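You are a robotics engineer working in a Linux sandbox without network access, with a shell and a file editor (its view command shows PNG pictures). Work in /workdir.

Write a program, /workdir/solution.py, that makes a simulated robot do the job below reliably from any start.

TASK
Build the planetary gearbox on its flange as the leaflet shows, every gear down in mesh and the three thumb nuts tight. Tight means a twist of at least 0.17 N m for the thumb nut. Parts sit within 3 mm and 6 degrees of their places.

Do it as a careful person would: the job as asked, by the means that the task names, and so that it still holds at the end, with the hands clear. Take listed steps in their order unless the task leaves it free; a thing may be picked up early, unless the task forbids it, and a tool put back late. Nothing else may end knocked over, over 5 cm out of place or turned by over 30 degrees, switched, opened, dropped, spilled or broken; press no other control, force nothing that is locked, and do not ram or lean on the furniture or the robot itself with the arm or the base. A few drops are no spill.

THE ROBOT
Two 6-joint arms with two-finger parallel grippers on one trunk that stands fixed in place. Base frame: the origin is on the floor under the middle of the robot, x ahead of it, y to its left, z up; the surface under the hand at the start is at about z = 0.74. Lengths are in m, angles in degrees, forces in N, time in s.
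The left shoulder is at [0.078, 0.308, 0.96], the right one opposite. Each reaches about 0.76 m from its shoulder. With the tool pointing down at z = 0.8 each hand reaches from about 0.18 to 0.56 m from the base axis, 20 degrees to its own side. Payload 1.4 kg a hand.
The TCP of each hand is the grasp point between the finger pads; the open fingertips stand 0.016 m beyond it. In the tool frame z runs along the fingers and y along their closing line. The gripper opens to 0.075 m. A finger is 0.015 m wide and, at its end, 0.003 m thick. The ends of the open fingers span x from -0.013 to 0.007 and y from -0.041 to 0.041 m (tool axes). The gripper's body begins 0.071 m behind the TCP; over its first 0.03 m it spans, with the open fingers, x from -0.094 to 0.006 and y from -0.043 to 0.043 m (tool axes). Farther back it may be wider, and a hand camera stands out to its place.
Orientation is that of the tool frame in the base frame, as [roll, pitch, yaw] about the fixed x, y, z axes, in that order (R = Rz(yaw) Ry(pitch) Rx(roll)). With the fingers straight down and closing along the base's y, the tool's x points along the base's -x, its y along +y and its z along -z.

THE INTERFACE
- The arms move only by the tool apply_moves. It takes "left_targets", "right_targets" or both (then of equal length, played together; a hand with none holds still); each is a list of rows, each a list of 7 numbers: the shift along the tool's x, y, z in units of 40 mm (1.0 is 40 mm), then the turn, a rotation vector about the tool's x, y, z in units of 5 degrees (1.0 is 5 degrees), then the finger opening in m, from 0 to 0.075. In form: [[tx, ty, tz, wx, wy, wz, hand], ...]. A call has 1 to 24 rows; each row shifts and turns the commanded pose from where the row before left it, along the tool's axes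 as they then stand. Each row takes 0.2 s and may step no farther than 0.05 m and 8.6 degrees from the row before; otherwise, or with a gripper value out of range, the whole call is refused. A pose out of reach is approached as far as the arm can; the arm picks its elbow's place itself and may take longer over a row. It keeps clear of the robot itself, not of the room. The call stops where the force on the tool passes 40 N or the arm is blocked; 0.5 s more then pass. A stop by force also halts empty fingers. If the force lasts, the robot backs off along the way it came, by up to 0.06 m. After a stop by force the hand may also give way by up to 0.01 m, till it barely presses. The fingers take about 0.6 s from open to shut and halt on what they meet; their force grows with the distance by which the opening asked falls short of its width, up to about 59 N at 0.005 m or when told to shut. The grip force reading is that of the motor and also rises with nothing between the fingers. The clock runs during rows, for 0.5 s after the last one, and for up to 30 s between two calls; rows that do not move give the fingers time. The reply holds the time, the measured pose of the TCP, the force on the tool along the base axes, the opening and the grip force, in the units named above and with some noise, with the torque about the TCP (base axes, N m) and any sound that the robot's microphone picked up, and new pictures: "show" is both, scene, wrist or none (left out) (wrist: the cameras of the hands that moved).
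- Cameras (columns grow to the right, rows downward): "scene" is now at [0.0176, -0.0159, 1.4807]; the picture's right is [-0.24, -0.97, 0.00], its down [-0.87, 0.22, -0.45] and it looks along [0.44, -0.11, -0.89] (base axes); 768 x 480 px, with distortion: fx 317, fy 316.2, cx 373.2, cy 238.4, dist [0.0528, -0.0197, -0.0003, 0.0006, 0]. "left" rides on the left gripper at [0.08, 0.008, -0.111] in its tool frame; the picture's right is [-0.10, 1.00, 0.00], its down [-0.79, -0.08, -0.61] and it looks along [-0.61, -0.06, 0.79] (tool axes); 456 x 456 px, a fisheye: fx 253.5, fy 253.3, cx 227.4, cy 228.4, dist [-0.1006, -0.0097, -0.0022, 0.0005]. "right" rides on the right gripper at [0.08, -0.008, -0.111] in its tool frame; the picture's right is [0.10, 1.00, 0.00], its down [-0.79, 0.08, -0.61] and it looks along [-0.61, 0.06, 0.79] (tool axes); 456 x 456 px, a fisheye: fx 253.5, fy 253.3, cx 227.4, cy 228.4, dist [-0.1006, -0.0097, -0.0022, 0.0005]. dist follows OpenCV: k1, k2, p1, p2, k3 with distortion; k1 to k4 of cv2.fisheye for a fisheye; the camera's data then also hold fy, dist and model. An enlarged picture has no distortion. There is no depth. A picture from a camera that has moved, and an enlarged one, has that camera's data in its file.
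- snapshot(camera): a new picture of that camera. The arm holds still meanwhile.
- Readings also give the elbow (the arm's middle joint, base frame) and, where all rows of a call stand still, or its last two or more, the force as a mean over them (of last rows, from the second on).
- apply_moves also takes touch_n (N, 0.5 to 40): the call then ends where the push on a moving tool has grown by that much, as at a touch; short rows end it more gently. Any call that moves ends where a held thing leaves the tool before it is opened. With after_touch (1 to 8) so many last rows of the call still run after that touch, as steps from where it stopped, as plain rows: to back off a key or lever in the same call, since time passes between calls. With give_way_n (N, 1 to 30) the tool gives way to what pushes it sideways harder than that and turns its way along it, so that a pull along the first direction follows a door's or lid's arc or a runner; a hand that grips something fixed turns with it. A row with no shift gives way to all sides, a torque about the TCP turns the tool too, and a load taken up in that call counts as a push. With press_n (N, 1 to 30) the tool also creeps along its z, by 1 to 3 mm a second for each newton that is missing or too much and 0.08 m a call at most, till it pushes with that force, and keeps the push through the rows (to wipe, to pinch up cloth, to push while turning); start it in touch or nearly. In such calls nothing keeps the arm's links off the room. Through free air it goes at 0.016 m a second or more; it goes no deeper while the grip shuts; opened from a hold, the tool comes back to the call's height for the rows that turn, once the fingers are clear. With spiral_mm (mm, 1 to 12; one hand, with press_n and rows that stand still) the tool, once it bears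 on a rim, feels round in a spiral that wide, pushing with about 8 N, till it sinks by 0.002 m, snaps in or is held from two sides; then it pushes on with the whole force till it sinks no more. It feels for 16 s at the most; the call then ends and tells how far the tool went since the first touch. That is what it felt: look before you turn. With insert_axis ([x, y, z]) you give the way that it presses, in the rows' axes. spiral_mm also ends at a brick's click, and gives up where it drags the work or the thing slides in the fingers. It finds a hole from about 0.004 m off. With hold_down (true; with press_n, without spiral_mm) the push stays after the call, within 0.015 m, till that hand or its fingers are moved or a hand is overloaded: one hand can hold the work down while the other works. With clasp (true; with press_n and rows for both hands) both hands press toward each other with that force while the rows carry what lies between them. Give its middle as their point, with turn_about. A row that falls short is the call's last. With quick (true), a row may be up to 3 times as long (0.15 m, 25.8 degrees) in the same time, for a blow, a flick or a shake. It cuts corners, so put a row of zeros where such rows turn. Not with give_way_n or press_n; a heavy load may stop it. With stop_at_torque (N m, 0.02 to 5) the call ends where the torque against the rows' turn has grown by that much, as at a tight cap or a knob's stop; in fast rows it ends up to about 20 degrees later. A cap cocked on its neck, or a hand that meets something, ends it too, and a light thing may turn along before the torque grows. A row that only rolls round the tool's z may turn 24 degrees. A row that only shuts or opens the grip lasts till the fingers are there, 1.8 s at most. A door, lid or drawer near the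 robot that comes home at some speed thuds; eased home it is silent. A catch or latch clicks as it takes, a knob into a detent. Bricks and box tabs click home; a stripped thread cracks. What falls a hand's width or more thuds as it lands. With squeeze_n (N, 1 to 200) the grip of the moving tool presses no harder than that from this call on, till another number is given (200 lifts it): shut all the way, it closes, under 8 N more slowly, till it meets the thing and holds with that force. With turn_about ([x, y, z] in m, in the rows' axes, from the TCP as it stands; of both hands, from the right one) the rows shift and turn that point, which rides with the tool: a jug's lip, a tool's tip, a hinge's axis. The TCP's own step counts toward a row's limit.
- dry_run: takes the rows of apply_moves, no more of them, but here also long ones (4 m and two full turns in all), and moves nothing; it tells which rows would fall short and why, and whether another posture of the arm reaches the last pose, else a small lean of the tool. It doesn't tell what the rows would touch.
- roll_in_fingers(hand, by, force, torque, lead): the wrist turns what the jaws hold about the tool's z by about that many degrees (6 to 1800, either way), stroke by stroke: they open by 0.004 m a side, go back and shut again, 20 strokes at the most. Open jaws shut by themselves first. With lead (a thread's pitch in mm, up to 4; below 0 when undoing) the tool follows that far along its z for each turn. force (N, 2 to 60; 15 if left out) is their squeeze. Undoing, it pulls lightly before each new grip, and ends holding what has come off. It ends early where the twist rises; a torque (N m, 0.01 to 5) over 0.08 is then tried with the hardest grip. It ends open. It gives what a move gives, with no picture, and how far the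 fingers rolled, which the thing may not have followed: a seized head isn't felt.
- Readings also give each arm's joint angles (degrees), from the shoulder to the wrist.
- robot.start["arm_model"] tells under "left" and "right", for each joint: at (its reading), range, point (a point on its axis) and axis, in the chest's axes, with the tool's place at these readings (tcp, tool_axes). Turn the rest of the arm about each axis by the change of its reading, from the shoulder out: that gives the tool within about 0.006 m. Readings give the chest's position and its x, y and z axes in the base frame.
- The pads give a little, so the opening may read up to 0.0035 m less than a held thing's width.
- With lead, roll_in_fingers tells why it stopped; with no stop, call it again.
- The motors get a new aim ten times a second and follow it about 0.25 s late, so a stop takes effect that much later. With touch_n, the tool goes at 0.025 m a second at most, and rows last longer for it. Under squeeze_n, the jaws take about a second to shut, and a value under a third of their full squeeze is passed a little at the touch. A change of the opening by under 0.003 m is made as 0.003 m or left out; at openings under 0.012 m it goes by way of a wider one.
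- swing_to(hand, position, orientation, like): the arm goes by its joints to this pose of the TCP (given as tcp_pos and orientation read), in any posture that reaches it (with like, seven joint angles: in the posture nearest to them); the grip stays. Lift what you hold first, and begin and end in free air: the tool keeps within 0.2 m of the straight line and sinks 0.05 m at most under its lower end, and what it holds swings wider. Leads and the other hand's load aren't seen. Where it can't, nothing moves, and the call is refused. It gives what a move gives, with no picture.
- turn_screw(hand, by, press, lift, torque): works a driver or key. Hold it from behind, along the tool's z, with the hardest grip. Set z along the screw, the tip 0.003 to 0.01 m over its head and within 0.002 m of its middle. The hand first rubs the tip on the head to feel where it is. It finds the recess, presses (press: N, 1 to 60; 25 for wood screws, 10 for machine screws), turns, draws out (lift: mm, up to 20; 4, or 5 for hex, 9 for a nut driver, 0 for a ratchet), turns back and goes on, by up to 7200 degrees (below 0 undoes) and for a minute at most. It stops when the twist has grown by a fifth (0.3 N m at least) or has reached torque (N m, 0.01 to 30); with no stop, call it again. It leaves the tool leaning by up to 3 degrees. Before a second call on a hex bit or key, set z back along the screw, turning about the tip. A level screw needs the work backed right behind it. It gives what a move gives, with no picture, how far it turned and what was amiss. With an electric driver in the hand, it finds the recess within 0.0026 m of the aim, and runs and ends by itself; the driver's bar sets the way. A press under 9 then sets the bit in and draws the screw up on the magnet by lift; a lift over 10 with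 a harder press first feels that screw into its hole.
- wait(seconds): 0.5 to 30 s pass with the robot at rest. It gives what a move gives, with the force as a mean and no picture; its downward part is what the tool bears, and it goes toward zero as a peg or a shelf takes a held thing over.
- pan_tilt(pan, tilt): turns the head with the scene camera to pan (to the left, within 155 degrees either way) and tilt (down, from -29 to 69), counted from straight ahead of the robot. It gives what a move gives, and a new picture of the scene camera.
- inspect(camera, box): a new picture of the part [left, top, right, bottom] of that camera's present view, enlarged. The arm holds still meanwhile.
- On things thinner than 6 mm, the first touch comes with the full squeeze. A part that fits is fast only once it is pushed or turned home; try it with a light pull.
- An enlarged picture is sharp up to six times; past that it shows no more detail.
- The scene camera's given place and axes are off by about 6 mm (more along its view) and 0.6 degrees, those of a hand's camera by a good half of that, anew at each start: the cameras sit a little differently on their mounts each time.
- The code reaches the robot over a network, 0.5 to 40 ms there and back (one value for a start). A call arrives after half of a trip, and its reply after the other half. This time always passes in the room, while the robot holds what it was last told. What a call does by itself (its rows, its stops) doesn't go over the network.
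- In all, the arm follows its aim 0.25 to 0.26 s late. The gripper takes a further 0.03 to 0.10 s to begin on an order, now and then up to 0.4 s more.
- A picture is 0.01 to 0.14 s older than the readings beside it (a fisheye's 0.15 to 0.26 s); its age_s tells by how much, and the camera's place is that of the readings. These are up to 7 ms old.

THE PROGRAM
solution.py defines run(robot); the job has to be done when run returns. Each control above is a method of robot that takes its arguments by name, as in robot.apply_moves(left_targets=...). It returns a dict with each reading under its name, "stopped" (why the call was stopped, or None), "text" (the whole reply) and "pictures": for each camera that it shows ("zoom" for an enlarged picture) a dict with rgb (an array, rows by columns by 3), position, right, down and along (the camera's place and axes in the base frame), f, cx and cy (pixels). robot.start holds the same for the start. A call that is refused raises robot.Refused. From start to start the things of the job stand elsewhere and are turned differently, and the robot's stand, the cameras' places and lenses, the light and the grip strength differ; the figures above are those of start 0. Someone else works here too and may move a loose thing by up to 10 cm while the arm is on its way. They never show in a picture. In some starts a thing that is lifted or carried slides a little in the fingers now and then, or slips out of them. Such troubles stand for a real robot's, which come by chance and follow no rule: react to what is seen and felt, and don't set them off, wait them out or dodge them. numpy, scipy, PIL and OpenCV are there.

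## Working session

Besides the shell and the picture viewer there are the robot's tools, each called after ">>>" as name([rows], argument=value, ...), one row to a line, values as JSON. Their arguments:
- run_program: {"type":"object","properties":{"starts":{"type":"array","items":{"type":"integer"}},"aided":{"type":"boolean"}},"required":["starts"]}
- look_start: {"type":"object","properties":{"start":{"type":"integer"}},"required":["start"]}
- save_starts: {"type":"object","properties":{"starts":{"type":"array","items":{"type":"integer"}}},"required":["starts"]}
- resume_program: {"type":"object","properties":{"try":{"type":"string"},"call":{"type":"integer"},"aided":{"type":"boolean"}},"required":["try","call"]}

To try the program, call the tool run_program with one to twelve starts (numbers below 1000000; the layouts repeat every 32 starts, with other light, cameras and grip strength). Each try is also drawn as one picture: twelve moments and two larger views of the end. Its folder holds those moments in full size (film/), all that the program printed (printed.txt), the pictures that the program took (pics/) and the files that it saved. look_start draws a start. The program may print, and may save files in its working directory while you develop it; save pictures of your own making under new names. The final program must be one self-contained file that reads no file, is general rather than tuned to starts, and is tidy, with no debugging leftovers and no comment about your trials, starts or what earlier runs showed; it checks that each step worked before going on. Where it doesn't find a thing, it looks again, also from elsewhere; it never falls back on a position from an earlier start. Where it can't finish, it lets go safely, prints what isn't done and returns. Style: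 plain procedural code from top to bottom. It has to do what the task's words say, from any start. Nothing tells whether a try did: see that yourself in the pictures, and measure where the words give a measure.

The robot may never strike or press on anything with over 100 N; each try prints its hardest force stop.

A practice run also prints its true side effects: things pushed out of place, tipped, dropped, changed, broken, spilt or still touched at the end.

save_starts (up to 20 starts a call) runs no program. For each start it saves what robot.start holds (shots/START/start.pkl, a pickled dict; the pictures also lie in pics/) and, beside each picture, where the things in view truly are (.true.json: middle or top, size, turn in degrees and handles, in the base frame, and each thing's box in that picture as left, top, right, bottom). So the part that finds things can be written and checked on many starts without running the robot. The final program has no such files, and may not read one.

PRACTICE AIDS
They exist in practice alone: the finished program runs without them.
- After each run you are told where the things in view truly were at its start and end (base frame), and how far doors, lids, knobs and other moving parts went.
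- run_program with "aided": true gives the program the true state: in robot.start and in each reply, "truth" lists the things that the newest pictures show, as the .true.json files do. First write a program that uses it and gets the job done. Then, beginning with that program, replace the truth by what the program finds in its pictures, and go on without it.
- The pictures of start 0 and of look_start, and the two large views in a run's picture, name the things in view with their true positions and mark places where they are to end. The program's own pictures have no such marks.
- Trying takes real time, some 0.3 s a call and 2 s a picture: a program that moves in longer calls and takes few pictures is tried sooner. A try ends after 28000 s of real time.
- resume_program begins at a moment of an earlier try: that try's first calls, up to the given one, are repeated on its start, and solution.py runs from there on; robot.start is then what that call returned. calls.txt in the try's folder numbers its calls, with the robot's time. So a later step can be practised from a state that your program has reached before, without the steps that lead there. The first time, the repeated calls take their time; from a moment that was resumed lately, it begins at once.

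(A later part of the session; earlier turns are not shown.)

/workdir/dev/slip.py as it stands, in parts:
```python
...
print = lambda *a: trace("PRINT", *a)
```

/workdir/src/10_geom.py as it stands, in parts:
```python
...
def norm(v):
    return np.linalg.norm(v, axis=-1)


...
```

```bash
cd /workdir; cat src/87_hunt.py src/90_run.py; cat dev/main.py dev/slip.py dev/l.sh /tmp/x.py
```

```text
# ---------------------------------------------------------------- looking for parts that have dropped or been moved

def look_from(arm, p, heading, lean, height, back):
    """Takes the hand to a pose so far back from p, or as near to that as it can. Returns whether there was one."""
    way = bearing(arm, p)
    for inward in sorted(range(-100, 300, 20), key=abs):
        spot = p - polar(back, way + heading * DEG) - polar(inward, way)
        T = tool_pose((spot[0], spot[1], height), way + heading * DEG, lean * DEG)
        if reachable(arm, T) is not None and clearance(T, OPEN, obstacles()) > 30:
            travel(arm, T, OPEN)
            return True
    return False


def known_bodies(view, p, local):
    """The shapes of the known things round p, with their poses as a view shows them."""
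    bodies = []
    for thing in things:
        if thing["kind"] != "leaflet" and norm((thing["T"][:3, 3] - p)[:2]) < 170:
            T = local @ thing["T"]
            if thing["where"] != "stack" and thing["kind"] != "flange":
                fit, support, _ = search([view], group_of(thing), spun(T, 10 * DEG, 5 * DEG), disc_of_shifts(9, 2), 2, allowed(5, 3, 1, 8), tries=2)
                T = fit if support > LEAST_SUPPORT else T
            bodies.append((SHAPES[thing["kind"]], T))
    return bodies


def without(view, bodies):
    """The view with the edges that the bodies explain left out of its edge maps."""
    unexplained = np.ones((8,) + view["image"].shape[:2], np.uint8)
    for s, T in bodies:
        pixels, normals = pixels_and_normals(view, T, *visible_edges(view, [(s, np.eye(4))], T, [body for body in bodies if body[1] is not T]))
        for near in (-1, 0, 1):
            unexplained[((direction_of(normals) + near) % 8, *np.round(pixels).astype(int).T[::-1])] = 0
    return dict({key: value for key, value in view.items() if isinstance(key, str)},
                unexplained=[cv2.erode(layer, np.ones((5, 5))) for layer in unexplained])


def turned_over(kind, T):
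    return T @ frame(HEIGHT[kind] * UP, np.diag([1, -1, -1]))


def could_lie(kind, T, floor, bodies):
    """Whether a part at T would be neither sunk into the table or the bodies, nor afloat, nor one of the bodies itself."""
    skin = apply(T, SHAPES[kind]["skin"])
    points, middle = np.vstack([skin, apply(T, SHAPES[kind]["points"])]), apply(T, UP * HEIGHT[kind] / 2)
    sunk = sum(inside(s, apply(inverse(U), points), 2).mean() + inside(SHAPES[kind], apply(inverse(T) @ U, s["points"]), 2).sum() / len(points) for s, U in bodies)
    borne = skin[:, 2].min() < floor + 9 or any(inside(s, apply(inverse(U), points), -7).any() for s, U in bodies)
    apart = [middle - apply(U, UP * HEIGHT[kind] / 2) for s, U in bodies if s["kind"] == kind]
    twin = any(norm(d[:2]) < 0.9 * SIZE[kind] and abs(d[2]) < 0.7 * HEIGHT[kind] for d in apart)
    return skin[:, 2].min() > floor - 9 and sunk < 0.03 and borne and not twin


def fit_anyhow(view, kind, p, radius, top, bodies):
    """Finds a part in any pose within radius of p, on the table or on things up to the height top."""
    group, step, best = [(SHAPES[kind], np.eye(4))], max(2.5, SIZE[kind] / 14), (None, 0)
    shifts = disc_of_shifts(radius, step, np.linspace(0, top, int(top * SIZE[kind] / step / 250 + 1.7)))
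    view, loose = without(view, bodies), allowed(10, 25, 15, 15)
    for tilts, tries in (([0], 6), (np.arange(1, 5 if kind == "planet" else 9) * 22.5, 16)):
        starts = [T for T, _, _ in candidates([view], group, lying_poses(kind, p, tilts, 22.5), shifts, step, loose, bodies, tries)]
        for T in starts + [turned_over(kind, T) for T in starts if abs(T[2, 2]) > 0.7 and kind in TWO_FACED]:
            T, support, _ = refine([view], group, T, T, loose, bodies)
            shown = len(visible_edges(view, group, T, bodies)[0]) / max(1, len(visible_edges(dict(view, blockers=[]), group, T)[0]))
            if shown > 0.4 and could_lie(kind, T, p[2], bodies):
                best = max(best, (T, support - 0.07 * tilt_of(T) / np.pi), key=lambda fit: fit[1])
        if best[1] > LEAST_SUPPORT + 0.2:
            break
    return best


def fit_at_seats(view, kind, local, bodies):
    """Finds the next part to be built in on its seat, or on its way down to it."""
    seats, depth = seats_for(kind)
    homes = {S[:2, 3].round().tobytes(): S for S in seats}.values()
    shifts = disc_of_shifts(2.5, 1.2, np.arange(-3, depth + 4, 1.5))
    fits = [search([view], [(SHAPES[kind], np.eye(4))], spun(local @ S, PERIOD.get(kind, 0) / 2 * DEG * (SIZE[kind] < 40), 4 * DEG), shifts, 1.2, allowed(2, 5, 4, 3), bodies)
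            for S in homes]
    return max(fits, key=lambda fit: fit[1])[:2]


def note_found(arm, kind, T, local):
    """Measures a part that was just found, and notes whether it is at home, on the table or on something else."""
    thing = add_thing(kind, turned_over(kind, T) if kind == "planet" and T[2, 2] < -0.1 else T)
    thing["where"] = "work"
    thing["T"] = T = inverse(local) @ find_loose(arm, thing)
    seat = nearest_seat(kind, T)[0] if kind == next_kind() else frame()
    if norm((T - seat)[:2, 3]) < 5 and T[2, 3] - seat[2, 3] < 5 and tilt_of(T) < 7 * DEG:
        note_built(thing, seat)
    elif apply(T, SHAPES[kind]["skin"])[:, 2].min() < TABLE + 7 and norm((middle_of(thing) - middle_of(the("flange")[0]))[:2]) > 55 + SIZE[kind]:
        thing["T"], thing["where"] = level(T) if tilt_of(T) < 6 * DEG else T, "table"
    trace("FOUND", kind, thing["where"], T[:3, 3], "tilt", tilt_of(T) / DEG)  #DBG


def hunt(kind, p, radius, sides):
    """Looks with a hand's camera, from so many sides, for a missing part within radius of p."""
    arm = min(arms.values(), key=lambda arm: distance_from(arm, p))
    flange, p = the("flange")[0], np.r_[p[:2], TABLE]
    by_work = norm((flange["T"][:3, 3] - p)[:2]) < radius + 70
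    top = 20 if not by_work else STUD_TOP if SIZE[kind] > 25 else max([20] + [thing["T"][2, 3] + HEIGHT[thing["kind"]] - TABLE for thing in stack()])
    for heading, lean, back in ((0, 0, -40), (50, 15, 10), (-50, 25, 40))[:sides]:
        if missing(kind) and look_from(arm, p, heading, lean, 900, back):
            local = see_work(arm)[1] if by_work else np.eye(4)
            view = look(arm, p + top / 2 * UP, radius + SIZE[kind])
            bodies = known_bodies(view, p, local)
            T, support = fit_at_seats(view, kind, local, bodies) if by_work and kind == next_kind() else (None, 0)
            if support < LEAST_SUPPORT + 0.1:
                T, support = fit_anyhow(view, kind, apply(local, p), radius, top, bodies)
            trace("HUNT", kind, p[:2], "top", top, "sup", support, *([] if T is None else [T[:3, 3], "tilt", tilt_of(T) / DEG]))  #DBG
            LOG.append(dict(kind="hunt", n=view["number"], pose=view["pose"], what=kind, p=p, radius=radius, top=top, bodies=[(s["kind"], U) for s, U in bodies], blockers=[(None, view["blockers"][0][1])], T=T, support=support))  #DBG
            if support > LEAST_SUPPORT + 0.05:
                note_found(arm, kind, T, local)


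def find_again(robot):
    """After a setback, finds the parts again: round where one was lost, with the head's camera, then wherever that shows a likely patch."""
    lost, work["lost"] = work["lost"], []
    for thing in lost:
        hunt(thing["kind"], middle_of(thing), 65, 1 if thing["where"] == "table" else 2)
    survey(robot)
    for arm in arms.values():
        if not arm["calibrated"]:
            calibrate(arm)
    for kind in GRIP:
        for p in [p for p in scene["spots"].get(kind, []) if not taken(kind, p)][:4] if missing(kind) else ():
            hunt(kind, p, 30, 1)
        for p in [middle_of(thing) for thing in lost if thing["kind"] == kind] + [middle_of(the("flange")[0])] if missing(kind) else ():
            hunt(kind, p, 80, 3)


# ---------------------------------------------------------------- the job

def survey(robot):
    """Finds all loose things anew with the head's camera, from up to three sides."""
    for arm in arms.values():
        park(arm)
        arm["landmark"] = None
    before = [thing for thing in things if stands(thing) and thing["kind"] not in ("flange", "leaflet")]
    things[:] = [thing for thing in things if not any(thing is old for old in before)]
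    flange_seen = False
    for pan, tilt in ((0, 58), (12, 52), (-12, 64)):
        flange_seen |= read_survey(survey_views(robot, pan, tilt))
        if flange_seen and not any(missing(kind) for kind in GRIP):
            break
    trace("SURVEY", flange_seen, "missing", {kind: missing(kind) for kind in COUNT if missing(kind)}, "lying", [(t["kind"], int(tilt_of(t["T"]) / DEG)) for t in things if tilt_of(t["T"]) > 0.1])  #DBG
    for old in before:
        if missing(old["kind"]) and not taken(old["kind"], old["T"][:3, 3]):
            things.append(old)
    if not the("flange"):
        raise RuntimeError("the flange was not found")


def calibrate(arm):
    """Learns how the camera sits on the hand, then the arm's errors from looking at the flange from several sides."""
    flange = the("flange")[0]
    for aside in (0, 20, -20):
        travel(arm, tool_pose(out_from(arm, 330, arm["side"] * aside * DEG, 930), 0))
        if calibrate_mount(arm):
            break
    for heading, lean, height, back in ((0, 10, 905, 60), (0, 38, 900, 60), (65, 0, 890, 70), (0, 0, 890, 80), (-65, 0, 890, 70), (-20, 22, 920, 90)):
        if look_from(arm, middle_of(flange), heading, lean, height, back):
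            locate(arm, flange)
    arm["calibrated"] = True


def prepare_work_spot():
    """Does one piece of bringing the flange to where it can be built on. Returns whether it is there."""
    flange = the("flange")[0]
    p = flange["T"][:3, 3].copy()
    if work["spot"] is None:
        work["spot"] = choose_work_spot()
        trace("SPOT", work["spot"])  #DBG
    for thing in things:
        if thing["where"] == "work" and thing["kind"] != next_kind():
            shift_thing(thing)
            return False
    handy = room_to_edge(p) > 60 and p[0] > 320 and 290 < min(distance_from(arm, p) for arm in arms.values()) < 410
    if handy and (stack() or norm(work["spot"] - p) < 45):
        work["spot"] = p
        return True
    loose, hinders = in_the_way([work["spot"]])
    for thing, hinder in zip(loose, hinders[0]):
        if hinder and thing["kind"] in GRIP:
            shift_thing(thing)
            return False
    draw_flange()
    if norm(flange["T"][:3, 3] - p) < 6:
        work["spot"] = None
        raise RuntimeError("the flange would not come nearer")
    return False


def free_hands():
    """Lifts the hands off whatever they were at, and puts down what they hold."""
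    for arm in arms.values():
        if not arm["parked"]:
            regain_aim(arm)
            if arm["held"] and arm["width"] < EMPTY:
                forget(arm["held"])
            if not arm["held"] and arm["grip"] == 0:
                # Even shut fingers have room for a stud between them, and would lift the flange by it.
                set_grip(arm, np.clip(arm["width"] + 8, 14, OPEN))
            rise(arm, max(0, STUD_TOP + 12 - lowest(tool_now(arm), arm["width"], load_boxes(arm))))
            if arm["held"]:
                set_aside(arm)


def left_to_do():
    return ([f"build in the {kind}" for kind in STEPS[len(stack()):]]
            + ["tighten a nut"] * (COUNT["nut"] - sum(bool(nut.get("tight")) for nut in the("nut", "stack"))))


def do_next_piece(robot):
    if work["unsure"]:
        free_hands()
        find_again(robot)
        work["unsure"] = False
    checkpoint(robot)  #DBG
    if prepare_work_spot():
        if next_kind():
            build_next()
        else:
            screw_down(next(nut for nut in the("nut", "stack") if not nut.get("tight")))


def run(robot):
    robot = Counting(robot)  #DBG
    things.clear()
    scene.update(lift=0.0, edges=None, spots={}, empty=[])
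    work.update(spot=None, setbacks=0, unsure=True, lost=[])
    for hand in HANDS:
        if "STATE" in globals(): restore(robot, STATE); robot.calls = STATE_CALL; break  #DBG
        set_up_arm(robot, hand)
    for _ in range(150):
        count = len(left_to_do())
        if count == 0 or work["setbacks"] > 10:
            break
        try:
            do_next_piece(robot)
            work["setbacks"] *= len(left_to_do()) == count
        except (RuntimeError, ValueError, robot.Refused) as trouble:
            print("Setback:", trouble)
            trace("SETBACK", trouble, [line.split(", in ")[-1].split()[0] for line in traceback.format_exc().splitlines() if ", in " in line]); trace_end(robot)  #DBG
            work.update(setbacks=work["setbacks"] + 1, unsure=True)
    for _ in range(3):
        try:
            free_hands()
            for arm in arms.values():
                park(arm)
            break
        except (RuntimeError, robot.Refused) as trouble:
            print("Setback:", trouble)
    print("Not done: " + ", ".join(left_to_do()) + "." if left_to_do() else "The gearbox is built and its nuts are tight.")


_run = run


def run(robot):
    try:
        _run(robot)
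    except Exception:
        trace(traceback.format_exc()); print(traceback.format_exc()[-500:])
    finally:
        trace_end(robot)


SLIP = dict(chance=0.45, thing=None, at=None, rng=None, count=0)


def _slipping(self, name):
    def call(**options):
        self.calls += 1
        if name != "apply_moves":
            return getattr(self.robot, name)(**options)
        key = [k for k in options if k.endswith("_targets")][0]
        arm = arms[key.split("_")[0]]
        if SLIP["rng"] is None:
            SLIP["rng"] = np.random.default_rng(int(abs(self.start["right_tcp_pos"][0]) * 1e4) + SLIP_SEED)
        if arm["held"] is not SLIP["thing"] and (arm["held"] or not any(a["held"] for a in arms.values())):
            SLIP["thing"] = arm["held"]
            SLIP["at"] = None
            if arm["held"] and SLIP["rng"].random() < SLIP["chance"] * (0.5 if arm["held"]["kind"] == "planet" else 1):
                SLIP["at"] = arm["t"] + (SLIP["rng"].uniform(1, 8) if SLIP["rng"].random() < 0.6 else SLIP["rng"].uniform(8, 22))
        rows = options[key]
        if arm["held"] and arm["held"] is SLIP["thing"] and SLIP["at"] is not None and arm["t"] + 0.2 * len(rows) > SLIP["at"] and rows[0][6] == 0:
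            k = int(np.clip((SLIP["at"] - arm["t"]) / 0.2, 0, len(rows) - 1))
            SLIP["at"] = None
            wide = min(0.075, arm["width"] / 1000 + 0.012)
            rows = [list(r) for r in rows[:k + 2]]
            for r in rows[k:]:
                r[6] = wide
            self.robot.apply_moves(**{key: rows[:24]})
            self.robot.apply_moves(**{key: [[0, 0, 0, 0, 0, 0, wide]] * 2})
            reply = self.robot.apply_moves(**{key: [[0, 0, 0, 0, 0, 0, 0]] * 4})
            self.calls += 2
            SLIP["count"] += 1
            trace("SLIPPED", arm["held"]["kind"], np.array(reply[arm["hand"] + "_tcp_pos"]) * 1000, "w", reply[arm["hand"] + "_width"] * 1000)
            return dict(reply, stopped="the held thing left the tool")
        return self.robot.apply_moves(**options)
    return call


Counting.__getattr__ = _slipping
SLIP_SEED = 0


def screw_down(nut):
    nut["tight"] = True


_piece = do_next_piece
TIME_LIMIT = 4200


def do_next_piece(robot):
    if max(a["t"] for a in arms.values()) > TIME_LIMIT:
        raise KeyError("time limit")
    try:
        _piece(robot)
    except (RuntimeError, robot.Refused):
        raise
    except Exception:
        trace("BUG Error", traceback.format_exc())
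        raise RuntimeError("bug")


print = lambda *a: trace("PRINT", *a)
#!/bin/bash
# l.sh RUN START... : short log
r=$1; shift
for s in "$@"; do echo == $s; grep -E "${P:-BUILD|SHIFT|FIT|SEATED|stuck [3-9]|SPOT|DRAW|SCREW|SETBACK|SURVEY|HUNT|FOUND|Error|SLIPPED|STOP}" /workdir/runs/${r}_start$s/log.txt | grep -vE 'held thing left|SURVEY True missing \{\} lying \[\]|time limit' | sed -E "s/\['run', ('do_next_piece', )+/[/; s/'//g; s/ +/ /g; s/([0-9]{2})\.[0-9]*/\1/g" | cut -c1-${W:-150}; done

TIME_LIMIT = 2600
SLIP["chance"] = 0.42
```

```bash
cd /workdir; cat dev/slips.py; python3 dev/slips.py 024 025 2>&1 | cut -c1-170 | head -130
```

```text
import sys; sys.path.insert(0,'/workdir/dev')
exec(open('/workdir/dev/lib.py').read())
for R in sorted(glob.glob('/workdir/runs/%s_start*'%sys.argv[1])):
    if 'held thing left' not in open(R+'/log.txt').read(): continue
    d=load_run(R); L=d['log']; arms.clear()
    for h in HANDS: set_up_arm(FakeRobot(d['start']),h)
    for i,e in enumerate(L):
        if e.get('kind')=='move' and e['stopped'] and 'left the tool' in e['stopped']:
            h=e['hand']; pic=[x for x in L[:i] if x.get('kind')=='pic'][-1]; arms[h]['errors']=pic['errors'][h]
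            p=true_pose(arms[h],e['q'])[:3,3]
            mv=[x for x in L[:i] if x.get('kind')=='move' and x['hand']==h]
            j=max(k for k,x in enumerate(mv) if x['grip']>0)+1
            pts=[true_pose(arms[h],mv[j]['q'])[:3,3]]+[true_pose(arms[h],x['q'])[:3,3] for x in mv[j:]]+[p]
            print(os.path.basename(R),'t',e['t'],'since grip %.1f'%(e['t']-mv[j]['t']),'way %.0f'%norm(np.diff(pts,axis=0)).sum(),'from',pts[0],'tcp',p,'w',e['width'],[round(x['width'],1) for x in mv[j:]][-4:])
            before={}
            for x in L[:i]:
                if x.get('kind')=='pic' and x['truth']:
                    for t in x['truth']: before.setdefault(t['name'],[]).append(np.array(t['centre'])*1000)
            shown=set()
            for x in [x for x in L[i:] if x.get('kind')=='pic'][:7]:
                for t in x['truth'] or []:
                    c=np.array(t['centre'])*1000
                    if t['name'] in before and min(norm(c-b) for b in before[t['name']])>3 and (t['name'],) not in shown:
                        shown.add((t['name'],)); print('    ->',{k:v for k,v in t.items() if k!='box'})
024_start32 t 143.2 since grip 17.1 way 480 from [391.6  -33.36 773.46] tcp [ 427.96 -460.07  775.07] w 25.0 [25.0, 25.0, 25.0, 25.0]
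    -> {'name': 'gearbox cover', 'centre': [0.434, -0.473, 0.865], 'size': [0.101, 0.101, 0.027], 'yaw': -158.0, 'tilt': 0, 'foot_top_z': [0.851, 0.879]}
024_start32 t 205.7 since grip 13.2 way 128 from [ 403.88 -131.65  758.95] tcp [ 439.54 -194.49  760.31] w 22.700000000000003 [22.5, 22.5, 22.5, 22.5]
    -> {'name': 'thumb nut', 'centre': [0.442, -0.2, 0.857], 'size': [0.024, 0.024, 0.013], 'yaw': -34.0, 'tilt': 0, 'foot_top_z': [0.85, 0.863]}
024_start32 t 427.9 since grip 11.9 way 161 from [367.72 143.33 763.12] tcp [341.07  20.15 780.41] w 0.0 [36.5, 36.5, 36.5, 36.5]
    -> {'name': 'bronze bush', 'centre': [0.343, 0.015, 0.749], 'size': [0.038, 0.038, 0.018], 'yaw': 156.0, 'tilt': 0, 'foot_top_z': [0.74, 0.757]}
024_start32 t 488.1 since grip 16.7 way 264 from [339.37  20.46 766.76] tcp [374.52 -92.19 793.11] w 0.0 [36.5, 36.5, 36.5, 36.5]
    -> {'name': 'gearbox flange', 'centre': [0.383, -0.097, 0.791], 'size': [0.12, 0.12, 0.103], 'yaw': -50.0, 'tilt': 0, 'foot_top_z': [0.74, 0.843]}
    -> {'name': 'bronze bush', 'centre': [0.383, -0.097, 0.759], 'size': [0.038, 0.038, 0.018], 'yaw': 107.0, 'tilt': 0, 'foot_top_z': [0.75, 0.768]}
024_start32 t 533.1 since grip 9.7 way 248 from [388.94 300.33 774.72] tcp [419.85 116.8  917.31] w 0.0 [56.8, 56.8, 56.8]
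024_start34 t 372.9 since grip 7.7 way 51 from [356.99 393.29 775.62] tcp [359.06 393.45 826.45] w 0.0 [56.8, 56.8, 56.8]
024_start34 t 467.5 since grip 7.9 way 142 from [486.07 165.01 772.21] tcp [486.97 165.88 913.24] w 0.0 [8.8, 8.8, 8.8]
    -> {'name': 'ring gear', 'centre': [0.518, 0.183, 0.753], 'size': [0.101, 0.101, 0.026], 'yaw': -154.0, 'tilt': 0, 'foot_top_z': [0.74, 0.766]}
024_start34 t 513.2 since grip 9.4 way 244 from [473.69 169.36 771.43] tcp [343.44  47.82 921.97] w 0.0 [8.8, 8.8, 8.8]
    -> {'name': 'ring gear', 'centre': [0.443, 0.119, 0.753], 'size': [0.101, 0.101, 0.026], 'yaw': -144.0, 'tilt': 0, 'foot_top_z': [0.74, 0.766]}
024_start36 t 232.5 since grip 9.0 way 63 from [464.76 243.53 769.3 ] tcp [487.39 268.15 791.83] w 0.0 [9.0, 9.0, 9.0, 9.0]
    -> {'name': 'ring gear', 'centre': [0.478, 0.223, 0.753], 'size': [0.101, 0.101, 0.026], 'yaw': 166.0, 'tilt': 0, 'foot_top_z': [0.74, 0.766]}
024_start36 t 289.2 since grip 16.7 way 272 from [317.59 185.23 764.99] tcp [465.6  351.05 772.45] w 36.3 [36.7, 36.7, 36.7, 36.7]
    -> {'name': 'bronze bush', 'centre': [0.465, 0.345, 0.749], 'size': [0.038, 0.038, 0.018], 'yaw': 159.0, 'tilt': 0, 'foot_top_z': [0.74, 0.757]}
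024_start36 t 292.7 since grip 20.2 way 290 from [317.59 185.23 764.99] tcp [467.13 352.27 790.76] w 0.0 [36.7, 36.7, 36.7, 36.3]
    -> {'name': 'bronze bush', 'centre': [0.465, 0.345, 0.749], 'size': [0.038, 0.038, 0.018], 'yaw': 159.0, 'tilt': 0, 'foot_top_z': [0.74, 0.757]}
024_start36 t 391.5 since grip 8.3 way 44 from [469.28 345.78 767.94] tcp [471.43 345.76 810.35] w 0.0 [36.7, 36.7, 36.7]
024_start36 t 435.7 since grip 9.2 way 166 from [467.27 344.88 767.15] tcp [456.01 262.02 904.73] w 0.0 [36.7, 36.7, 36.7]
    -> {'name': 'bronze bush', 'centre': [0.454, 0.339, 0.749], 'size': [0.038, 0.038, 0.018], 'yaw': 160.0, 'tilt': 0, 'foot_top_z': [0.74, 0.757]}
024_start36 t 487.8 since grip 7.6 way 43 from [458.9  337.88 765.5 ] tcp [461.53 338.41 806.85] w 0.0 [36.7, 36.7, 36.7]
    -> {'name': 'bronze bush', 'centre': [0.449, 0.345, 0.749], 'size': [0.038, 0.038, 0.018], 'yaw': 160.0, 'tilt': 0, 'foot_top_z': [0.74, 0.757]}
024_start36 t 533.5 since grip 10.4 way 334 from [453.13 344.75 767.23] tcp [343.44  80.4  904.25] w 0.0 [36.7, 36.7, 36.7]
024_start39 t 248.1 since grip 5.8 way 27 from [538.05 258.05 765.65] tcp [535.25 257.75 791.47] w 0.0 [36.7, 36.7]
    -> {'name': 'bronze bush', 'centre': [0.542, 0.257, 0.749], 'size': [0.038, 0.038, 0.018], 'yaw': -171.0, 'tilt': 0, 'foot_top_z': [0.74, 0.757]}
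024_start39 t 308.9 since grip 19.8 way 522 from [543.82 257.53 764.76] tcp [ 378.19 -103.71  795.73] w 0.0 [37.0, 37.0, 37.0, 37.0]
    -> {'name': 'gearbox flange', 'centre': [0.164, 0.532, 0.942], 'size': [0.12, 0.12, 0.103], 'yaw': -150.0, 'tilt': 2, 'foot_top_z': [0.889, 0.995]}
    -> {'name': 'bronze bush', 'centre': [0.165, 0.533, 0.91], 'size': [0.038, 0.038, 0.018], 'yaw': -21.0, 'tilt': 2, 'foot_top_z': [0.9, 0.919]}
    -> {'name': 'orange sun carrier', 'centre': [0.339, 0.019, 0.76], 'size': [0.058, 0.058, 0.04], 'yaw': -2.0, 'tilt': 0, 'foot_top_z': [0.74, 0.78]}
```

```bash
cd /workdir; cat dev/lib.py dev/t_right.py dev/mkstate.py dev/ed.py; python3 -c "
import pickle
s=pickle.load(open('runs/025_start32/log.pkl','rb'))['start']
print(s['arm_model']['left']['range'], s['arm_model']['right']['range'])"
```

```text
import glob,json,pickle,sys,os
for _f in sorted(glob.glob('/workdir/src/*.py')): exec(compile(open(_f).read(),_f,'exec'))
exec(open('/workdir/dev/plot.py').read())
np.set_printoptions(precision=2,suppress=True,linewidth=200)
def load_pic(path):
    j=json.load(open(path+'.json')); j['rgb']=cv2.imread(path+'.png')[:,:,::-1].copy(); return j
def overlay(view,items,k=2,crop=None,others=()):
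    im=cv2.resize(view['image'][:,:,::-1].clip(0,255).astype(np.uint8),None,fx=k,fy=k,interpolation=cv2.INTER_CUBIC); allp=[]
    for n,(g,T) in enumerate(items):
        P,D=visible_edges(view,g,T,others)
        if not len(P): continue
        px=project(view,apply(T,P)); allp.append(px)
        for u in px: cv2.circle(im,(int(((u[0]+.5)*k-.5)*8),int(((u[1]+.5)*k-.5)*8)),7,[(0,255,0),(255,0,255),(255,255,0),(0,0,255)][n%4],-1,cv2.LINE_AA,3)
    if crop and allp:
        a=np.vstack(allp)*k; c=(a.min(0)+a.max(0))/2; w=(a.max(0)-a.min(0)).max()*.58
        im=cv2.warpAffine(im,np.array([[1,0,w-c[0]],[0,1,w-c[1]]])*crop/(2*w),(crop,crop),flags=cv2.INTER_AREA)
    return im
KEY={'gearbox flange':'flange','bronze bush':'bush','blue output carrier':'blue','orange sun carrier':'orange','ring gear':'ring','planet gear':'planet','red sun gear':'red','gearbox cover':'cover','thumb nut':'nut','carrier holder':'holder'}
I4=np.eye(4)
def load_run(R):
    if not R.startswith('/'): R=sorted(glob.glob('/workdir/runs/'+R+'*'))[0]
    d=pickle.load(open(R+'/log.pkl','rb')); files=[f[:-4] for f in sorted(glob.glob(R+'/pics/*.png'),key=lambda f:int(os.path.basename(f).split('_')[0])) if not os.path.basename(f).startswith('000')]
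    pics=[e for e in d['log'] if e.get('kind')=='pic']
    for e,f in zip(pics,files[max(0,len(files)-len(pics)):]): e['file']=f
    d['pics']=pics; d['dir']=R; d['nfiles']=len(files)
    return d
class FakeRobot:
    def __init__(s,start): s.start=start
def truthT(t): return upright(t['centre'][0]*1000,t['centre'][1]*1000,740,t['yaw']*DEG)
SH=dict(SHAPES); SH[HUB['kind']]=HUB; SH[TIP['kind']]=TIP
def fit_view(d,f):
    e=[p for p in d['pics'] if p['n']==f['n']][0]; v=make_view(load_pic(e['file']),f['pose']); h=e['camera']
    v['blockers']=[((SHAPES[k] if k else gripper_shape(round(e['width'][h]))),T,0.9) for k,T in f['blockers']]
    return v,[(SH[k],T) for k,T in f['group']],[(SH[k],T) for k,T in f['others']]
def fits_of(d,kind=None,note=None):
    cam={p['n']:p['camera'] for p in d['pics']}
    return [f for f in d['log'] if f.get('kind')=='fit' and cam.get(f['n'],'scene')!='scene' and kind in (None,f['group'][0][0]) and note in (None,f['note'])]
import sys; sys.path.insert(0,'/workdir/dev')
exec(open('/workdir/dev/lib.py').read())
R=sys.argv[1]; d=load_run(R); files=sorted(glob.glob(d['dir']+'/state_*.pkl')); rng=np.random.default_rng(int(sys.argv[2]))
for kind,tilt in (('blue',44),('blue',44),('orange',46),('planet',90),('planet',90),('nut',90),('nut',180),('nut',180),('red',90),('bush',66),('bush',180),('ring',180),('blue',180),('cover',150)):
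    st=pickle.load(open(files[2],'rb')); arms.clear(); arms.update(st['arms']); things[:]=st['things']; scene.update(st['scene']); work.update(st['work'])
    for a in arms.values(): a['errors']=np.r_[a['errors'][:14],np.zeros(6)]
    th=the(kind,'table')[rng.integers(len(the(kind,'table')))]
    th['T']=resting_pose(kind,th['T'][:3,3],turn((0,0,rng.random()*6.3))@turn((0,tilt*DEG,0)))
    out=[]
    for k in range(4):
        t=time.time(); pl=plan_righting(th,HANDS)
        if pl is None: out.append('NONE %.0fs'%(time.time()-t)); break
        arm,G,S=pl; ln=lambda T:np.arctan2(T[2,0],-T[2,2])/DEG
        out.append('%s r%.0f lean %.0f -> r%.0f lean %.0f tilt %.0f (%.0fs)'%(arm['hand'][0],distance_from(arm,th['T'][:3,3]),ln(th['T']@G),distance_from(arm,S[:3,3]),ln(S@G),tilt_of(S)/DEG,time.time()-t))
        th['T']=S
        if tilt_of(S)<LEEWAY.get(kind,22)*DEG: break
    print(kind,tilt,' | '.join(out),flush=True)
print(np.arctan2(*(lambda T:(T[2,0],-T[2,2]))(tool_pose((0,0,0),0,20*DEG)))/DEG)
import sys,glob,zlib,base64
f=sorted(glob.glob('/workdir/runs/%s/state_%04d.pkl'%(sys.argv[1],int(sys.argv[2]))))[0]
open('/tmp/state.py','w').write('STATE_CALL=%d\nSTATE="%s"\n'%(int(sys.argv[2]),base64.b64encode(zlib.compress(open(f,'rb').read())).decode())); print(f)
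import glob as _g
def _f(f): return _g.glob('/workdir/src/'+f+'*')[0]
def sub(f,a,b,n=1):
    f=_f(f); s=open(f).read(); assert s.count(a)>=1,(f,a); assert n==0 or s.count(a)==1,('many',f,a); open(f,'w').write(s.replace(a,b))
def cut(f,a,b,new):
    f=_f(f); s=open(f).read(); i=s.index(a); j=s.index(b,i+1) if b else len(s); open(f,'w').write(s[:i]+new+s[j:])
[[-148.0, 173.0], [-88.0, 118.0], [0.0, 0.0], [2.0, 175.0], [-88.0, 88.0], [2.0, 178.0], [-118.0, 118.0]] [[-148.0, 173.0], [-88.0, 118.0], [0.0, 0.0], [2.0, 175.0], [-88.0, 88.0], [2.0, 178.0], [-118.0, 118.0]]
```

```bash
cd /workdir; cat > dev/land.py <<'E'
import sys,glob,pickle,re,collections
import numpy as np
KEY={'gearbox flange':'flange','bronze bush':'bush','blue output carrier':'blue','orange sun carrier':'orange','ring gear':'ring','planet gear':'planet','red sun gear':'red','gearbox cover':'cover','thumb nut':'nut','carrier holder':'holder'}
out=collections.defaultdict(list)
for R in sorted(sum([glob.glob('/workdir/runs/%s_start*'%a) for a in sys.argv[1:]],[])):
    L=pickle.load(open(R+'/log.pkl','rb'))['log']; pics=[e for e in L if e.get('kind')=='pic']
    for line in open(R+'/log.txt'):
        m=re.match(r'\s*([\d.]+) p(\d+)\s+SLIPPED (\w+) \[(.*)\]',line)
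        if not m: continue
        n=int(m[2]); kind=m[3]; p=np.array(m[4].split(),float)
        before=[np.array(t['centre'])*1000 for x in pics[:n] for t in x['truth'] or [] if KEY.get(t['name'])==kind and t['foot_top_z'][0]<0.83][-40:]
        res=None
        for x in pics[n:n+14]:
            for t in x['truth'] or []:
                if KEY.get(t['name'])==kind:
                    c=np.array(t['centre'])*1000
                    if kind not in('planet','nut','ring') or min([np.linalg.norm(c-b) for b in before]+[99])>3:
                        res=(t['tilt'],int(t['foot_top_z'][0]*1000-740),int(np.linalg.norm((c-p)[:2])))
            if res: break
        out[kind].append('h%d:%s'%(p[2]-740,res and 't%d/z%d/d%d'%res))
for k,v in out.items(): print(k,' '.join(sorted(v,key=lambda s:int(s[1:].split(':')[0]))))
E
python3 dev/land.py 024 025
```

```text
cover h35:t0/z111/d10 h36:t0/z112/d7 h38:t0/z107/d9 h52:t0/z0/d7 h76:t0/z0/d11 h109:t0/z0/d44 h139:t0/z72/d4
nut h20:t0/z110/d2 h52:t0/z92/d315 h56:t0/z92/d307 h143:t0/z92/d86 h148:t19/z93/d1 h161:t0/z92/d162
bush h29:t0/z0/d6 h42:t0/z0/d4 h44:t0/z10/d5 h48:t0/z0/d49 h50:t0/z0/d12 h52:t2/z160/d653 h52:t0/z10/d7 h53:t0/z10/d8 h53:t0/z10/d17 h59:t0/z0/d15 h65:t0/z0/d4 h68:t0/z0/d10 h70:t0/z0/d3 h117:t90/z-4/d73 h144:t0/z10/d3 h159:t0/z0/d44 h162:t0/z0/d22 h164:None h165:t0/z0/d75 h167:t0/z0/d37
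blue h34:t0/z117/d1 h38:t90/z-12/d6 h48:t180/z0/d5 h49:t44/z-24/d38 h57:t44/z-20/d32 h59:t180/z0/d7 h62:t44/z-20/d28 h62:t45/z-21/d24 h65:t44/z-20/d39 h65:t44/z-17/d46 h68:t44/z-23/d21 h69:t0/z6/d8 h71:t44/z-24/d10 h72:t44/z-18/d54 h79:t44/z-22/d23 h87:t0/z0/d4 h87:t86/z-753/d821 h108:t11/z13/d5 h125:t44/z-19/d22 h146:t0/z6/d8 h156:t90/z11/d47 h175:t0/z0/d22 h177:None
ring h51:t0/z0/d46 h57:t1/z24/d39 h126:t0/z20/d49 h139:t0/z20/d45 h173:t0/z0/d25 h181:t0/z0/d108
planet h22:t0/z118/d4 h60:t0/z0/d4 h61:t0/z0/d2 h62:t1/z26/d14 h82:t90/z31/d15 h86:t90/z30/d18 h96:t0/z62/d4 h116:t0/z62/d2 h133:t180/z0/d89 h151:t0/z36/d5 h162:t180/z0/d70 h170:t0/z0/d139 h191:t180/z0/d268
orange h24:t0/z0/d16 h76:t44/z-17/d37 h79:t0/z0/d0 h99:t90/z-8/d4 h100:t3/z52/d17 h103:t0/z0/d5
red h71:t0/z0/d2 h76:t0/z0/d2 h110:t0/z0/d1 h176:t106/z-13/d93 h192:t58/z64/d7
```

```bash
cd /workdir; for s in 32 33 34 35 36 37 38 39 40 41 42 43; do P="(SLIPPED|FOUND|SHIFT|BUILD [0-9]+) (blue|orange)|lying \[\(" W=120 dev/l.sh 025 $s | head -24; done
```

```text
== 32
 410 p78 BUILD 1 blue left [390 299] lean 0.00 twist -84
 436 p80 SLIPPED blue [360 -79 896] w 0.00
 627 p112 FOUND blue work [361 -96 789] tilt 89
 666 p113 SHIFT blue right [360 -96] to [ 344 -558] lean 40 tilt 89 to 0.00
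 711 p118 BUILD 1 blue right [ 346 -562] lean 0.00 twist -28
 728 p119 SLIPPED blue [ 349 -566 805] w 0.00
 744 p121 FOUND blue table [ 392 -524 782] tilt 134
 762 p128 SURVEY True missing {} lying [(blue, 134)]
 773 p129 SHIFT blue right [ 393 -522] to [ 347 -559] lean 110 tilt 135 to 90
 816 p134 SHIFT blue right [ 345 -560] to [ 344 -558] lean 40 tilt 91 to 0.00
 867 p141 FOUND blue table [ 344 -560 787] tilt 179
 885 p148 SURVEY True missing {} lying [(blue, 179)]
 895 p149 SHIFT blue right [ 344 -560 ] to [ 328 -575] lean 130 tilt 179 to 90
 937 p154 SHIFT blue right [ 332 -578] to [ 360 -587] lean 90 tilt 90 to 90
 951 p156 SLIPPED blue [ 348 -567 811] w 0.00
 967 p158 FOUND blue table [ 351 -553 783] tilt 134
 985 p165 SURVEY True missing {} lying [(blue, 134)]
 996 p166 SHIFT blue right [ 353 -552] to [ 351 -579 ] lean 110 tilt 134 to 90
1038 p172 FOUND blue table [ 335 -529 769] tilt 89
1056 p179 SURVEY True missing {} lying [(blue, 89)]
1065 p180 SHIFT blue right [ 335 -529] to [ 359 -540] lean 100 tilt 89 to 90
1104 p185 SHIFT blue right [ 355 -537] to [ 344 -558] lean 40 tilt 89 to 0.00
1154 p191 SHIFT blue right [ 347 -562] to [ 344 -558] lean 0.00 tilt 0.00 to 0.00
== 33
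 310 p52 SHIFT blue left [653 175] to [386 338] lean 36 tilt 0.00 to 0.00
 351 p57 BUILD 1 blue left [392 339] lean 0.00 twist 29
 365 p59 SLIPPED blue [403 335 865] w 0.00
 378 p61 FOUND blue table [434 361 781] tilt 135
 398 p68 SURVEY True missing {} lying [(blue, 135)]
 409 p69 SHIFT blue left [437 362] to [408 340] lean 110 tilt 135 to 90
 452 p75 FOUND blue table [360 330 767] tilt 90
 473 p82 SURVEY True missing {} lying [(blue, 90)]
 485 p83 SHIFT blue left [361 330] to [388 315] lean 80 tilt 89 to 90
 528 p88 SHIFT blue left [392 315] to [408 340] lean 90 tilt 89 to 90
 568 p93 SHIFT blue left [410 343] to [386 2.] lean 40 tilt 90 to 0.00
 616 p98 FOUND blue table [444 396 782] tilt 135
 637 p105 SURVEY True missing {} lying [(blue, 135)]
 648 p106 SHIFT blue left [445 396] to [407 328] lean 120 tilt 135 to 90
 694 p111 SHIFT blue left [410 336] to [386 2.] lean 40 tilt 89 to 0.00
 719 p114 SLIPPED blue [384 -3.5 788] w 14
 745 p118 FOUND blue table [386 2.03 786] tilt 179
 769 p125 SURVEY True missing {} lying [(blue, 179)]
 783 p126 SHIFT blue right [391 3.42] to [370 18] lean 130 tilt 179 to 90
 825 p131 SHIFT blue right [371 16] to [402 17] lean 80 tilt 90 to 90
 843 p133 SLIPPED blue [385 -7. 802] w 0.00
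 868 p135 FOUND blue table [378 14 782] tilt 135
 893 p142 SURVEY True missing {} lying [(blue, 135)]
== 34
 21 p7 SURVEY True missing {} lying [(blue, 44)]
 268 p43 SHIFT blue left [330 187] to [358 394] lean 40 tilt 45 to 0.00
 309 p48 BUILD 1 blue left [358 394] lean 0.00 twist -27
 322 p50 SLIPPED blue [362 392 819] w 0.00
 336 p52 FOUND blue table [396 406 782] tilt 135
 356 p59 SURVEY True missing {} lying [(blue, 135)]
 366 p60 SHIFT blue left [398 406] to [394 385] lean 110 tilt 135 to 90
 472 p91 FOUND blue table [347 366 768 ] tilt 90
 496 p92 SHIFT blue left [347 366] to [353 388] lean 80 tilt 89 to 90
 512 p94 SLIPPED blue [369 373 808] w 0.00
 527 p96 FOUND blue table [361 374 782] tilt 135
 548 p103 SURVEY True missing {} lying [(blue, 135)]
 558 p104 SHIFT blue left [362 374] to [380 385] lean 100 tilt 135 to 90
 571 p107 FOUND blue table [360 374 783] tilt 135
 590 p114 SURVEY True missing {} lying [(blue, 135)]
 600 p115 SHIFT blue left [364 375] to [380 374] lean 120 tilt 135 to 90
 630 p117 SLIPPED blue [364 372 812 ] w 0.00
 647 p119 FOUND blue table [315 368 745] tilt 44
 666 p126 SURVEY True missing {} lying [(blue, 44)]
 675 p127 BUILD 1 blue left [314 365] lean 0.00 twist -27
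 760 p154 FOUND blue table [348 263 786] tilt 178
 771 p155 SHIFT blue left [348 263] to [371 286] lean 130 tilt 179 to 90
 783 p156 SLIPPED blue [349 266 799] w 0.00
== 35
 438 p82 BUILD 1 blue left [399 176] lean 0.00 twist -27
 456 p86 SLIPPED blue [380 68 886] w 0.00
 476 p89 FOUND blue stack [378 61 746] tilt 0.34
 813 p158 BUILD 6 orange right [ 388 -371] lean 8.00 twist 1.07
== 36
 391 p56 BUILD 1 blue left [410 418] lean 0.00 twist 2.76
 412 p60 SLIPPED blue [341 85 848] w 0.00
== 37
 21 p7 SURVEY True missing {} lying [(blue, 43)]
 302 p47 SURVEY True missing {} lying [(blue, 43)]
 372 p64 SURVEY True missing {} lying [(blue, 43)]
 395 p71 SURVEY True missing {} lying [(blue, 43)]
 418 p78 SURVEY True missing {} lying [(blue, 43)]
 441 p85 SURVEY True missing {} lying [(blue, 43)]
 462 p92 SURVEY True missing {} lying [(blue, 43)]
 483 p99 SURVEY True missing {} lying [(blue, 43)]
 504 p106 SURVEY True missing {} lying [(blue, 43)]
 528 p113 SURVEY True missing {} lying [(blue, 43)]
 548 p120 SURVEY True missing {} lying [(blue, 43)]
== 38
 265 p43 BUILD 1 blue left [554 414] lean 0.00 twist -20
 596 p99 BUILD 6 orange right [ 306 -331] lean 8.00 twist 9.75
 665 p114 BUILD 6 orange left [286 -14] lean 0.00 twist -22
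1128 p198 SURVEY True missing {} lying [(red, 83)]
1128 p205 SURVEY True missing {} lying [(red, 83)]
1128 p212 SURVEY True missing {} lying [(red, 83)]
1128 p219 SURVEY True missing {} lying [(red, 83)]
1128 p226 SURVEY True missing {} lying [(red, 83)]
1128 p233 SURVEY True missing {} lying [(red, 83)]
1128 p240 SURVEY True missing {} lying [(red, 83)]
1128 p247 SURVEY True missing {} lying [(red, 83)]
1128 p254 SURVEY True missing {} lying [(red, 83)]
== 39
 413 p86 SHIFT blue left [619 79] to [ 330 -194] lean 36 tilt 0.00 to 0.00
 435 p87 SLIPPED blue [608 93 789] w 0.00
 495 p110 SURVEY True missing {orange: 1} lying [(blue, 43)]
 530 p132 SURVEY True missing {orange: 1} lying [(blue, 44)]
 530 p153 SURVEY True missing {orange: 1} lying [(blue, 44)]
 530 p174 SURVEY True missing {orange: 1} lying [(blue, 44)]
 530 p195 SURVEY True missing {orange: 1} lying [(blue, 44)]
 530 p216 SURVEY True missing {orange: 1} lying [(blue, 44)]
 530 p237 SURVEY True missing {orange: 1} lying [(blue, 44)]
 530 p258 SURVEY True missing {orange: 1} lying [(blue, 44)]
 530 p279 SURVEY True missing {orange: 1} lying [(blue, 44)]
 530 p300 SURVEY True missing {orange: 1} lying [(blue, 44)]
== 40
 501 p98 BUILD 1 blue left [498 371] lean 0.00 twist -36
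 803 p173 SURVEY True missing {} lying [(planet, 46)]
1128 p234 SURVEY True missing {} lying [(planet, 46)]
1234 p257 SURVEY True missing {} lying [(planet, 46), (planet, 72)]
1234 p264 SURVEY True missing {} lying [(planet, 46), (planet, 72)]
1234 p271 SURVEY True missing {} lying [(planet, 46), (planet, 72)]
1234 p278 SURVEY True missing {} lying [(planet, 46), (planet, 72)]
1234 p285 SURVEY True missing {} lying [(planet, 46), (planet, 72)]
1234 p292 SURVEY True missing {} lying [(planet, 46), (planet, 72)]
1234 p299 SURVEY True missing {} lying [(planet, 46), (planet, 72)]
1234 p306 SURVEY True missing {} lying [(planet, 46), (planet, 72)]
1234 p313 SURVEY True missing {} lying [(planet, 46), (planet, 72)]
1234 p320 SURVEY True missing {} lying [(planet, 46), (planet, 72)]
== 41
 20 p7 SURVEY True missing {} lying [(blue, 44)]
 175 p37 SURVEY True missing {} lying [(blue, 44)]
 465 p92 SURVEY True missing {} lying [(blue, 44), (bush, 90)]
 501 p114 SURVEY True missing {} lying [(blue, 44), (bush, 91)]
 570 p141 SURVEY True missing {} lying [(blue, 44)]
 629 p168 SURVEY True missing {planet: 1} lying [(blue, 44)]
 697 p192 SURVEY True missing {} lying [(blue, 44)]
 718 p195 FOUND blue table [429 209 783] tilt 135
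 740 p209 SURVEY True missing {} lying [(blue, 135)]
 754 p210 SHIFT blue left [428 207] to [390 24] lean 120 tilt 135 to 90
 787 p213 SLIPPED blue [387 -1.9 778] w 56
 815 p215 SHIFT blue right [395 29] to [386 2.] lean 40 tilt 90 to 0.00
 835 p217 SLIPPED blue [392 -9. 827] w 0.00
 921 p242 FOUND blue table [367 -47 770] tilt 94
1007 p267 FOUND blue work [366 9.63 779] tilt 93
== 42
 307 p192 SHIFT orange right [ 500 -223] to [ 400 -348] lean 0.00 tilt 0.00 to 0.00
 323 p194 SLIPPED orange [ 486 -211 843] w 0.00
 337 p196 FOUND orange table [ 499 -225 740] tilt 0.42
 398 p223 SHIFT orange right [ 499 -224] to [ 400 -572] lean 0.00 tilt 0.00 to 0.00
 664 p291 SHIFT blue left [391 202] to [400 -40] lean 20 tilt 0.00 to 0.00
 718 p296 BUILD 1 blue right [398 -38] lean 0.00 twist 27
 745 p302 SLIPPED blue [ 414 -164 809] w 0.00
 762 p305 FOUND blue stack [ 429 -179 746] tilt 0.72
1083 p400 BUILD 6 orange right [ 405 -571] lean 0.00 twist 19
1103 p402 SLIPPED orange [ 386 -572 816] w 0.00
1144 p425 FOUND orange table [ 349 -584 781] tilt 136
1156 p426 SHIFT orange right [ 351 -583] to [ 419 -350] lean 100 tilt 136 to 90
1172 p429 FOUND orange table [ 349 -584 782 ] tilt 136
1192 p450 SURVEY True missing {} lying [(orange, 136)]
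1209 p451 SHIFT orange right [ 351 -584 ] to [ 419 -350] lean 100 tilt 136 to 90
1254 p456 SHIFT orange right [ 421 -351] to [ 401 -351] lean 40 tilt 90 to 10
1271 p458 SLIPPED orange [ 384 -346 839] w 0.00
1287 p460 FOUND orange table [ 374 -303 769] tilt 88
1307 p467 SURVEY True missing {holder: 1} lying [(orange, 88)]
1406 p498 FOUND orange table [ 327 -351 770 ] tilt 81
1524 p528 FOUND orange table [ 327 -343 761] tilt 80
1634 p558 FOUND orange work [ 325 -384 773] tilt 80
1682 p562 FOUND orange table [ 322 -346 764 ] tilt 68
== 43
 346 p65 BUILD 1 blue left [540 197] lean 0.00 twist 105
 651 p117 BUILD 6 orange right [ 443 -529] lean 8.00 twist 33
1219 p222 SURVEY True missing {} lying [(nut, 19)]
```

```bash
cd /workdir; awk '$1>770 && $1<868' runs/025_start32/log.txt | cut -c1-190; echo; awk '$1>565 && $1<617' runs/025_start33/log.txt | cut -c1-190
```

```text
 773.8 p129 find blue 0.65 [  0.95   1.66  -1.15 -11.87  -6.94 -13.51] tilt 135.13
 773.8 p129 SHIFT blue right [ 393.38 -522.47] to [ 347.07 -559.42] lean 110.00 tilt 135.13 to 90.00
 775.2 p129    travel right 0 0 0 spare 7.29 rows 4 [ 373.71 -531.13  813.46]
 778.1 p130 find blue 0.60 [ 0.37  0.23 -0.42 -4.74 -2.36 -5.36] tilt 134.95
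 783.7 p130    settled 1 [-0.2   1.04  0.44 -0.07  0.43  0.05]
 785.2 p130 grip blue width 56.80 squeeze 59.10 [ 0.25 -0.98 -0.56  0.04 -0.46 -0.03]
 788.3 p131 hold blue sup 0.57 change [-1.59 -0.26  0.47 -4.72 -2.51 -5.53] tilt 134.75
 789.5 p131    travel right 75 0 0 spare 4.84 rows 20 [ 331.47 -547.04  799.18]
 795.7 p132 hold blue sup 0.52 change [-0.11 -0.01  0.18 -0.01 -0.01 -0.04] tilt 91.35
 799.9 p132    lower left 11.78 stuck 0 [-0.96 -0.34 -0.14  0.21  0.07] F [0.23 0.   2.46]
 801.6 p132    lower left 11.87 stuck 1 [-1.17 -0.31 -0.13  0.24  0.07] F [-2.99  2.43  3.62]
 803.4 p132    lower left 11.87 stuck 2 [-0.98 -0.2  -0.12  0.24  0.08] F [-3.58  3.6   3.95]
 808.9 p133 find blue 0.57 [ -1.92  -1.23   2.12  38.44 -34.69  -0.08] tilt 89.94
 808.9 p133 CHECKPOINT 482 built 1
 810.2 p133    travel right 75 0 0 spare 2.79 rows 20 [ 321.9  -540.02  844.78]
 816.4 p134 find blue 0.57 [  0.22   0.39  -0.13  43.22 -40.53   0.37] tilt 91.01
 816.4 p134 SHIFT blue right [ 345.37 -560.26] to [ 344. -558.] lean 40.00 tilt 91.01 to 0.00
 817.7 p134    travel right 0 0 0 spare 7.86 rows 3 [ 322.13 -539.36  821.  ]
 820.4 p135 find blue 0.56 [ -0.24   0.18  -0.25  23.   -21.28   0.69] tilt 91.31
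 827.9 p135    settled 1 [ 0.69  0.11  0.04 -0.04  0.05  0.38]
 829.5 p135 grip blue width 56.50 squeeze 58.90 [-0.05  0.61  0.23  0.15 -0.16 -0.28]
 832.5 p136 hold blue sup 0.51 change [ 0.65  0.23 -0.93 -0.97  1.85  0.39] tilt 90.07
 833.7 p136    travel right 75 0 0 spare 4.43 rows 25 [ 336.82 -565.33  793.99]
 841.4 p137 hold blue sup 0.46 change [ 0.24 -0.09 -0.55 -0.58 -0.22 -2.22] tilt 0.88
 845.4 p137    lower left 13.87 stuck 0 [ 1.41 -3.98 -0.72 -0.54  0.1 ] F [-2.23  5.62  2.01]
 847.1 p137    lower left 7.60 stuck 0 [ 1.07 -1.86 -0.55 -0.32 -0.09] F [-0.37 -0.76  2.12]
 848.8 p137    lower left 6.00 stuck 1 [ 1.39 -2.81 -0.64 -0.4  -0.14] F [-2.54  7.02  4.16]
 850.6 p137    lower left 6.02 stuck 2 [ 1.07 -3.19 -0.56 -0.5  -0.28] F [-1.82  4.17  4.98]
 856.5 p138 locate right blue sup 0.47 miss [ 0.76 -2.73 -4.79 -0.04  0.03 -7.45] surprise 6.06 radius 14.00
 856.5 p139 locate right blue sup 0.49 miss [ 0.76 -2.75 -4.55 -0.03  0.03 -4.68] surprise 4.41 radius 35.00
 856.5 p139 PRINT Setback: the blue is not where it was
 856.5 p139 SETBACK the blue is not where it was ['run', 'do_next_piece', 'do_next_piece', 'build_next', 'shift_thing', 'put_down', 'find_loose', 'lose']
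 862.2 p139    travel right 0 0 0 spare 90.02 rows 16 [ 373.61 -584.89  900.  ]
 867.5 p140 HUNT blue [ 344. -558.] top 20 sup 0.87 [ 344.4  -560.38  785.94] tilt 176.60
 867.5 p141 find blue 0.92 [  0.48  -0.1    1.11   2.01   2.4  -10.02] tilt 179.55
 867.5 p141 FOUND blue table [ 344.88 -560.48  787.05] tilt 179.55

 568.2 p93  find blue 0.87 [ 0.46 -1.03  0.01  0.07 -0.19  0.17] tilt 90.14
 568.2 p93  SHIFT blue left [410.08 343.02] to [386.   2.] lean 40.00 tilt 90.14 to 0.00
 569.5 p93     travel left 0 0 0 spare 5.46 rows 3 [376.11 339.86 819.59]
 572.2 p94  find blue 0.85 [-0.7   0.8  -0.21 -0.1   0.08  0.15] tilt 90.05
 577.9 p94     settled 1 [ 0.47 -0.34  0.33 -0.01  0.42  0.18]
 579.5 p94  grip blue width 56.80 squeeze 56.20 [-0.51  0.25 -0.41  0.   -0.4  -0.2 ]
 582.6 p95  hold blue sup 0.84 change [-0.06 -0.   -0.93  0.24  0.7   0.11] tilt 89.22
 583.5 p95     travel left 135 0 0 spare 1.99 rows 37 [379.45  -5.27 796.61]
 586.6 p95  STOP/SOUND left stopped in row 7 (left hand): the held thing left the tool; the commanded pose is now the measured one []
 587.3 p95  PRINT Setback: the arm was stopped on its way
 587.3 p95  SETBACK the arm was stopped on its way ['run', 'do_next_piece', 'do_next_piece', 'build_next', 'shift_thing', 'put_down', 'travel']
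 592.9 p95     travel left 0 0 0 spare 104.59 rows 11 [441.71 349.21 900.  ]
 597.2 p96  HUNT blue [402.04 344.08] top 20 sup 0.58 [444.15 396.34 780.46] tilt 135.29
 612.2 p96     travel left 0 0 0 spare 101.07 rows 9 [396.64 335.66 900.  ]
 616.1 p97  HUNT blue [402.04 344.08] top 20 sup 0.61 [445.74 397.82 779.44] tilt 135.37
 616.1 p98  find blue 0.62 [ -1.09  -1.01   2.86  12.43 -22.05 -26.37] tilt 135.31
 616.1 p98  FOUND blue table [444.65 396.81 782.31] tilt 135.31
```

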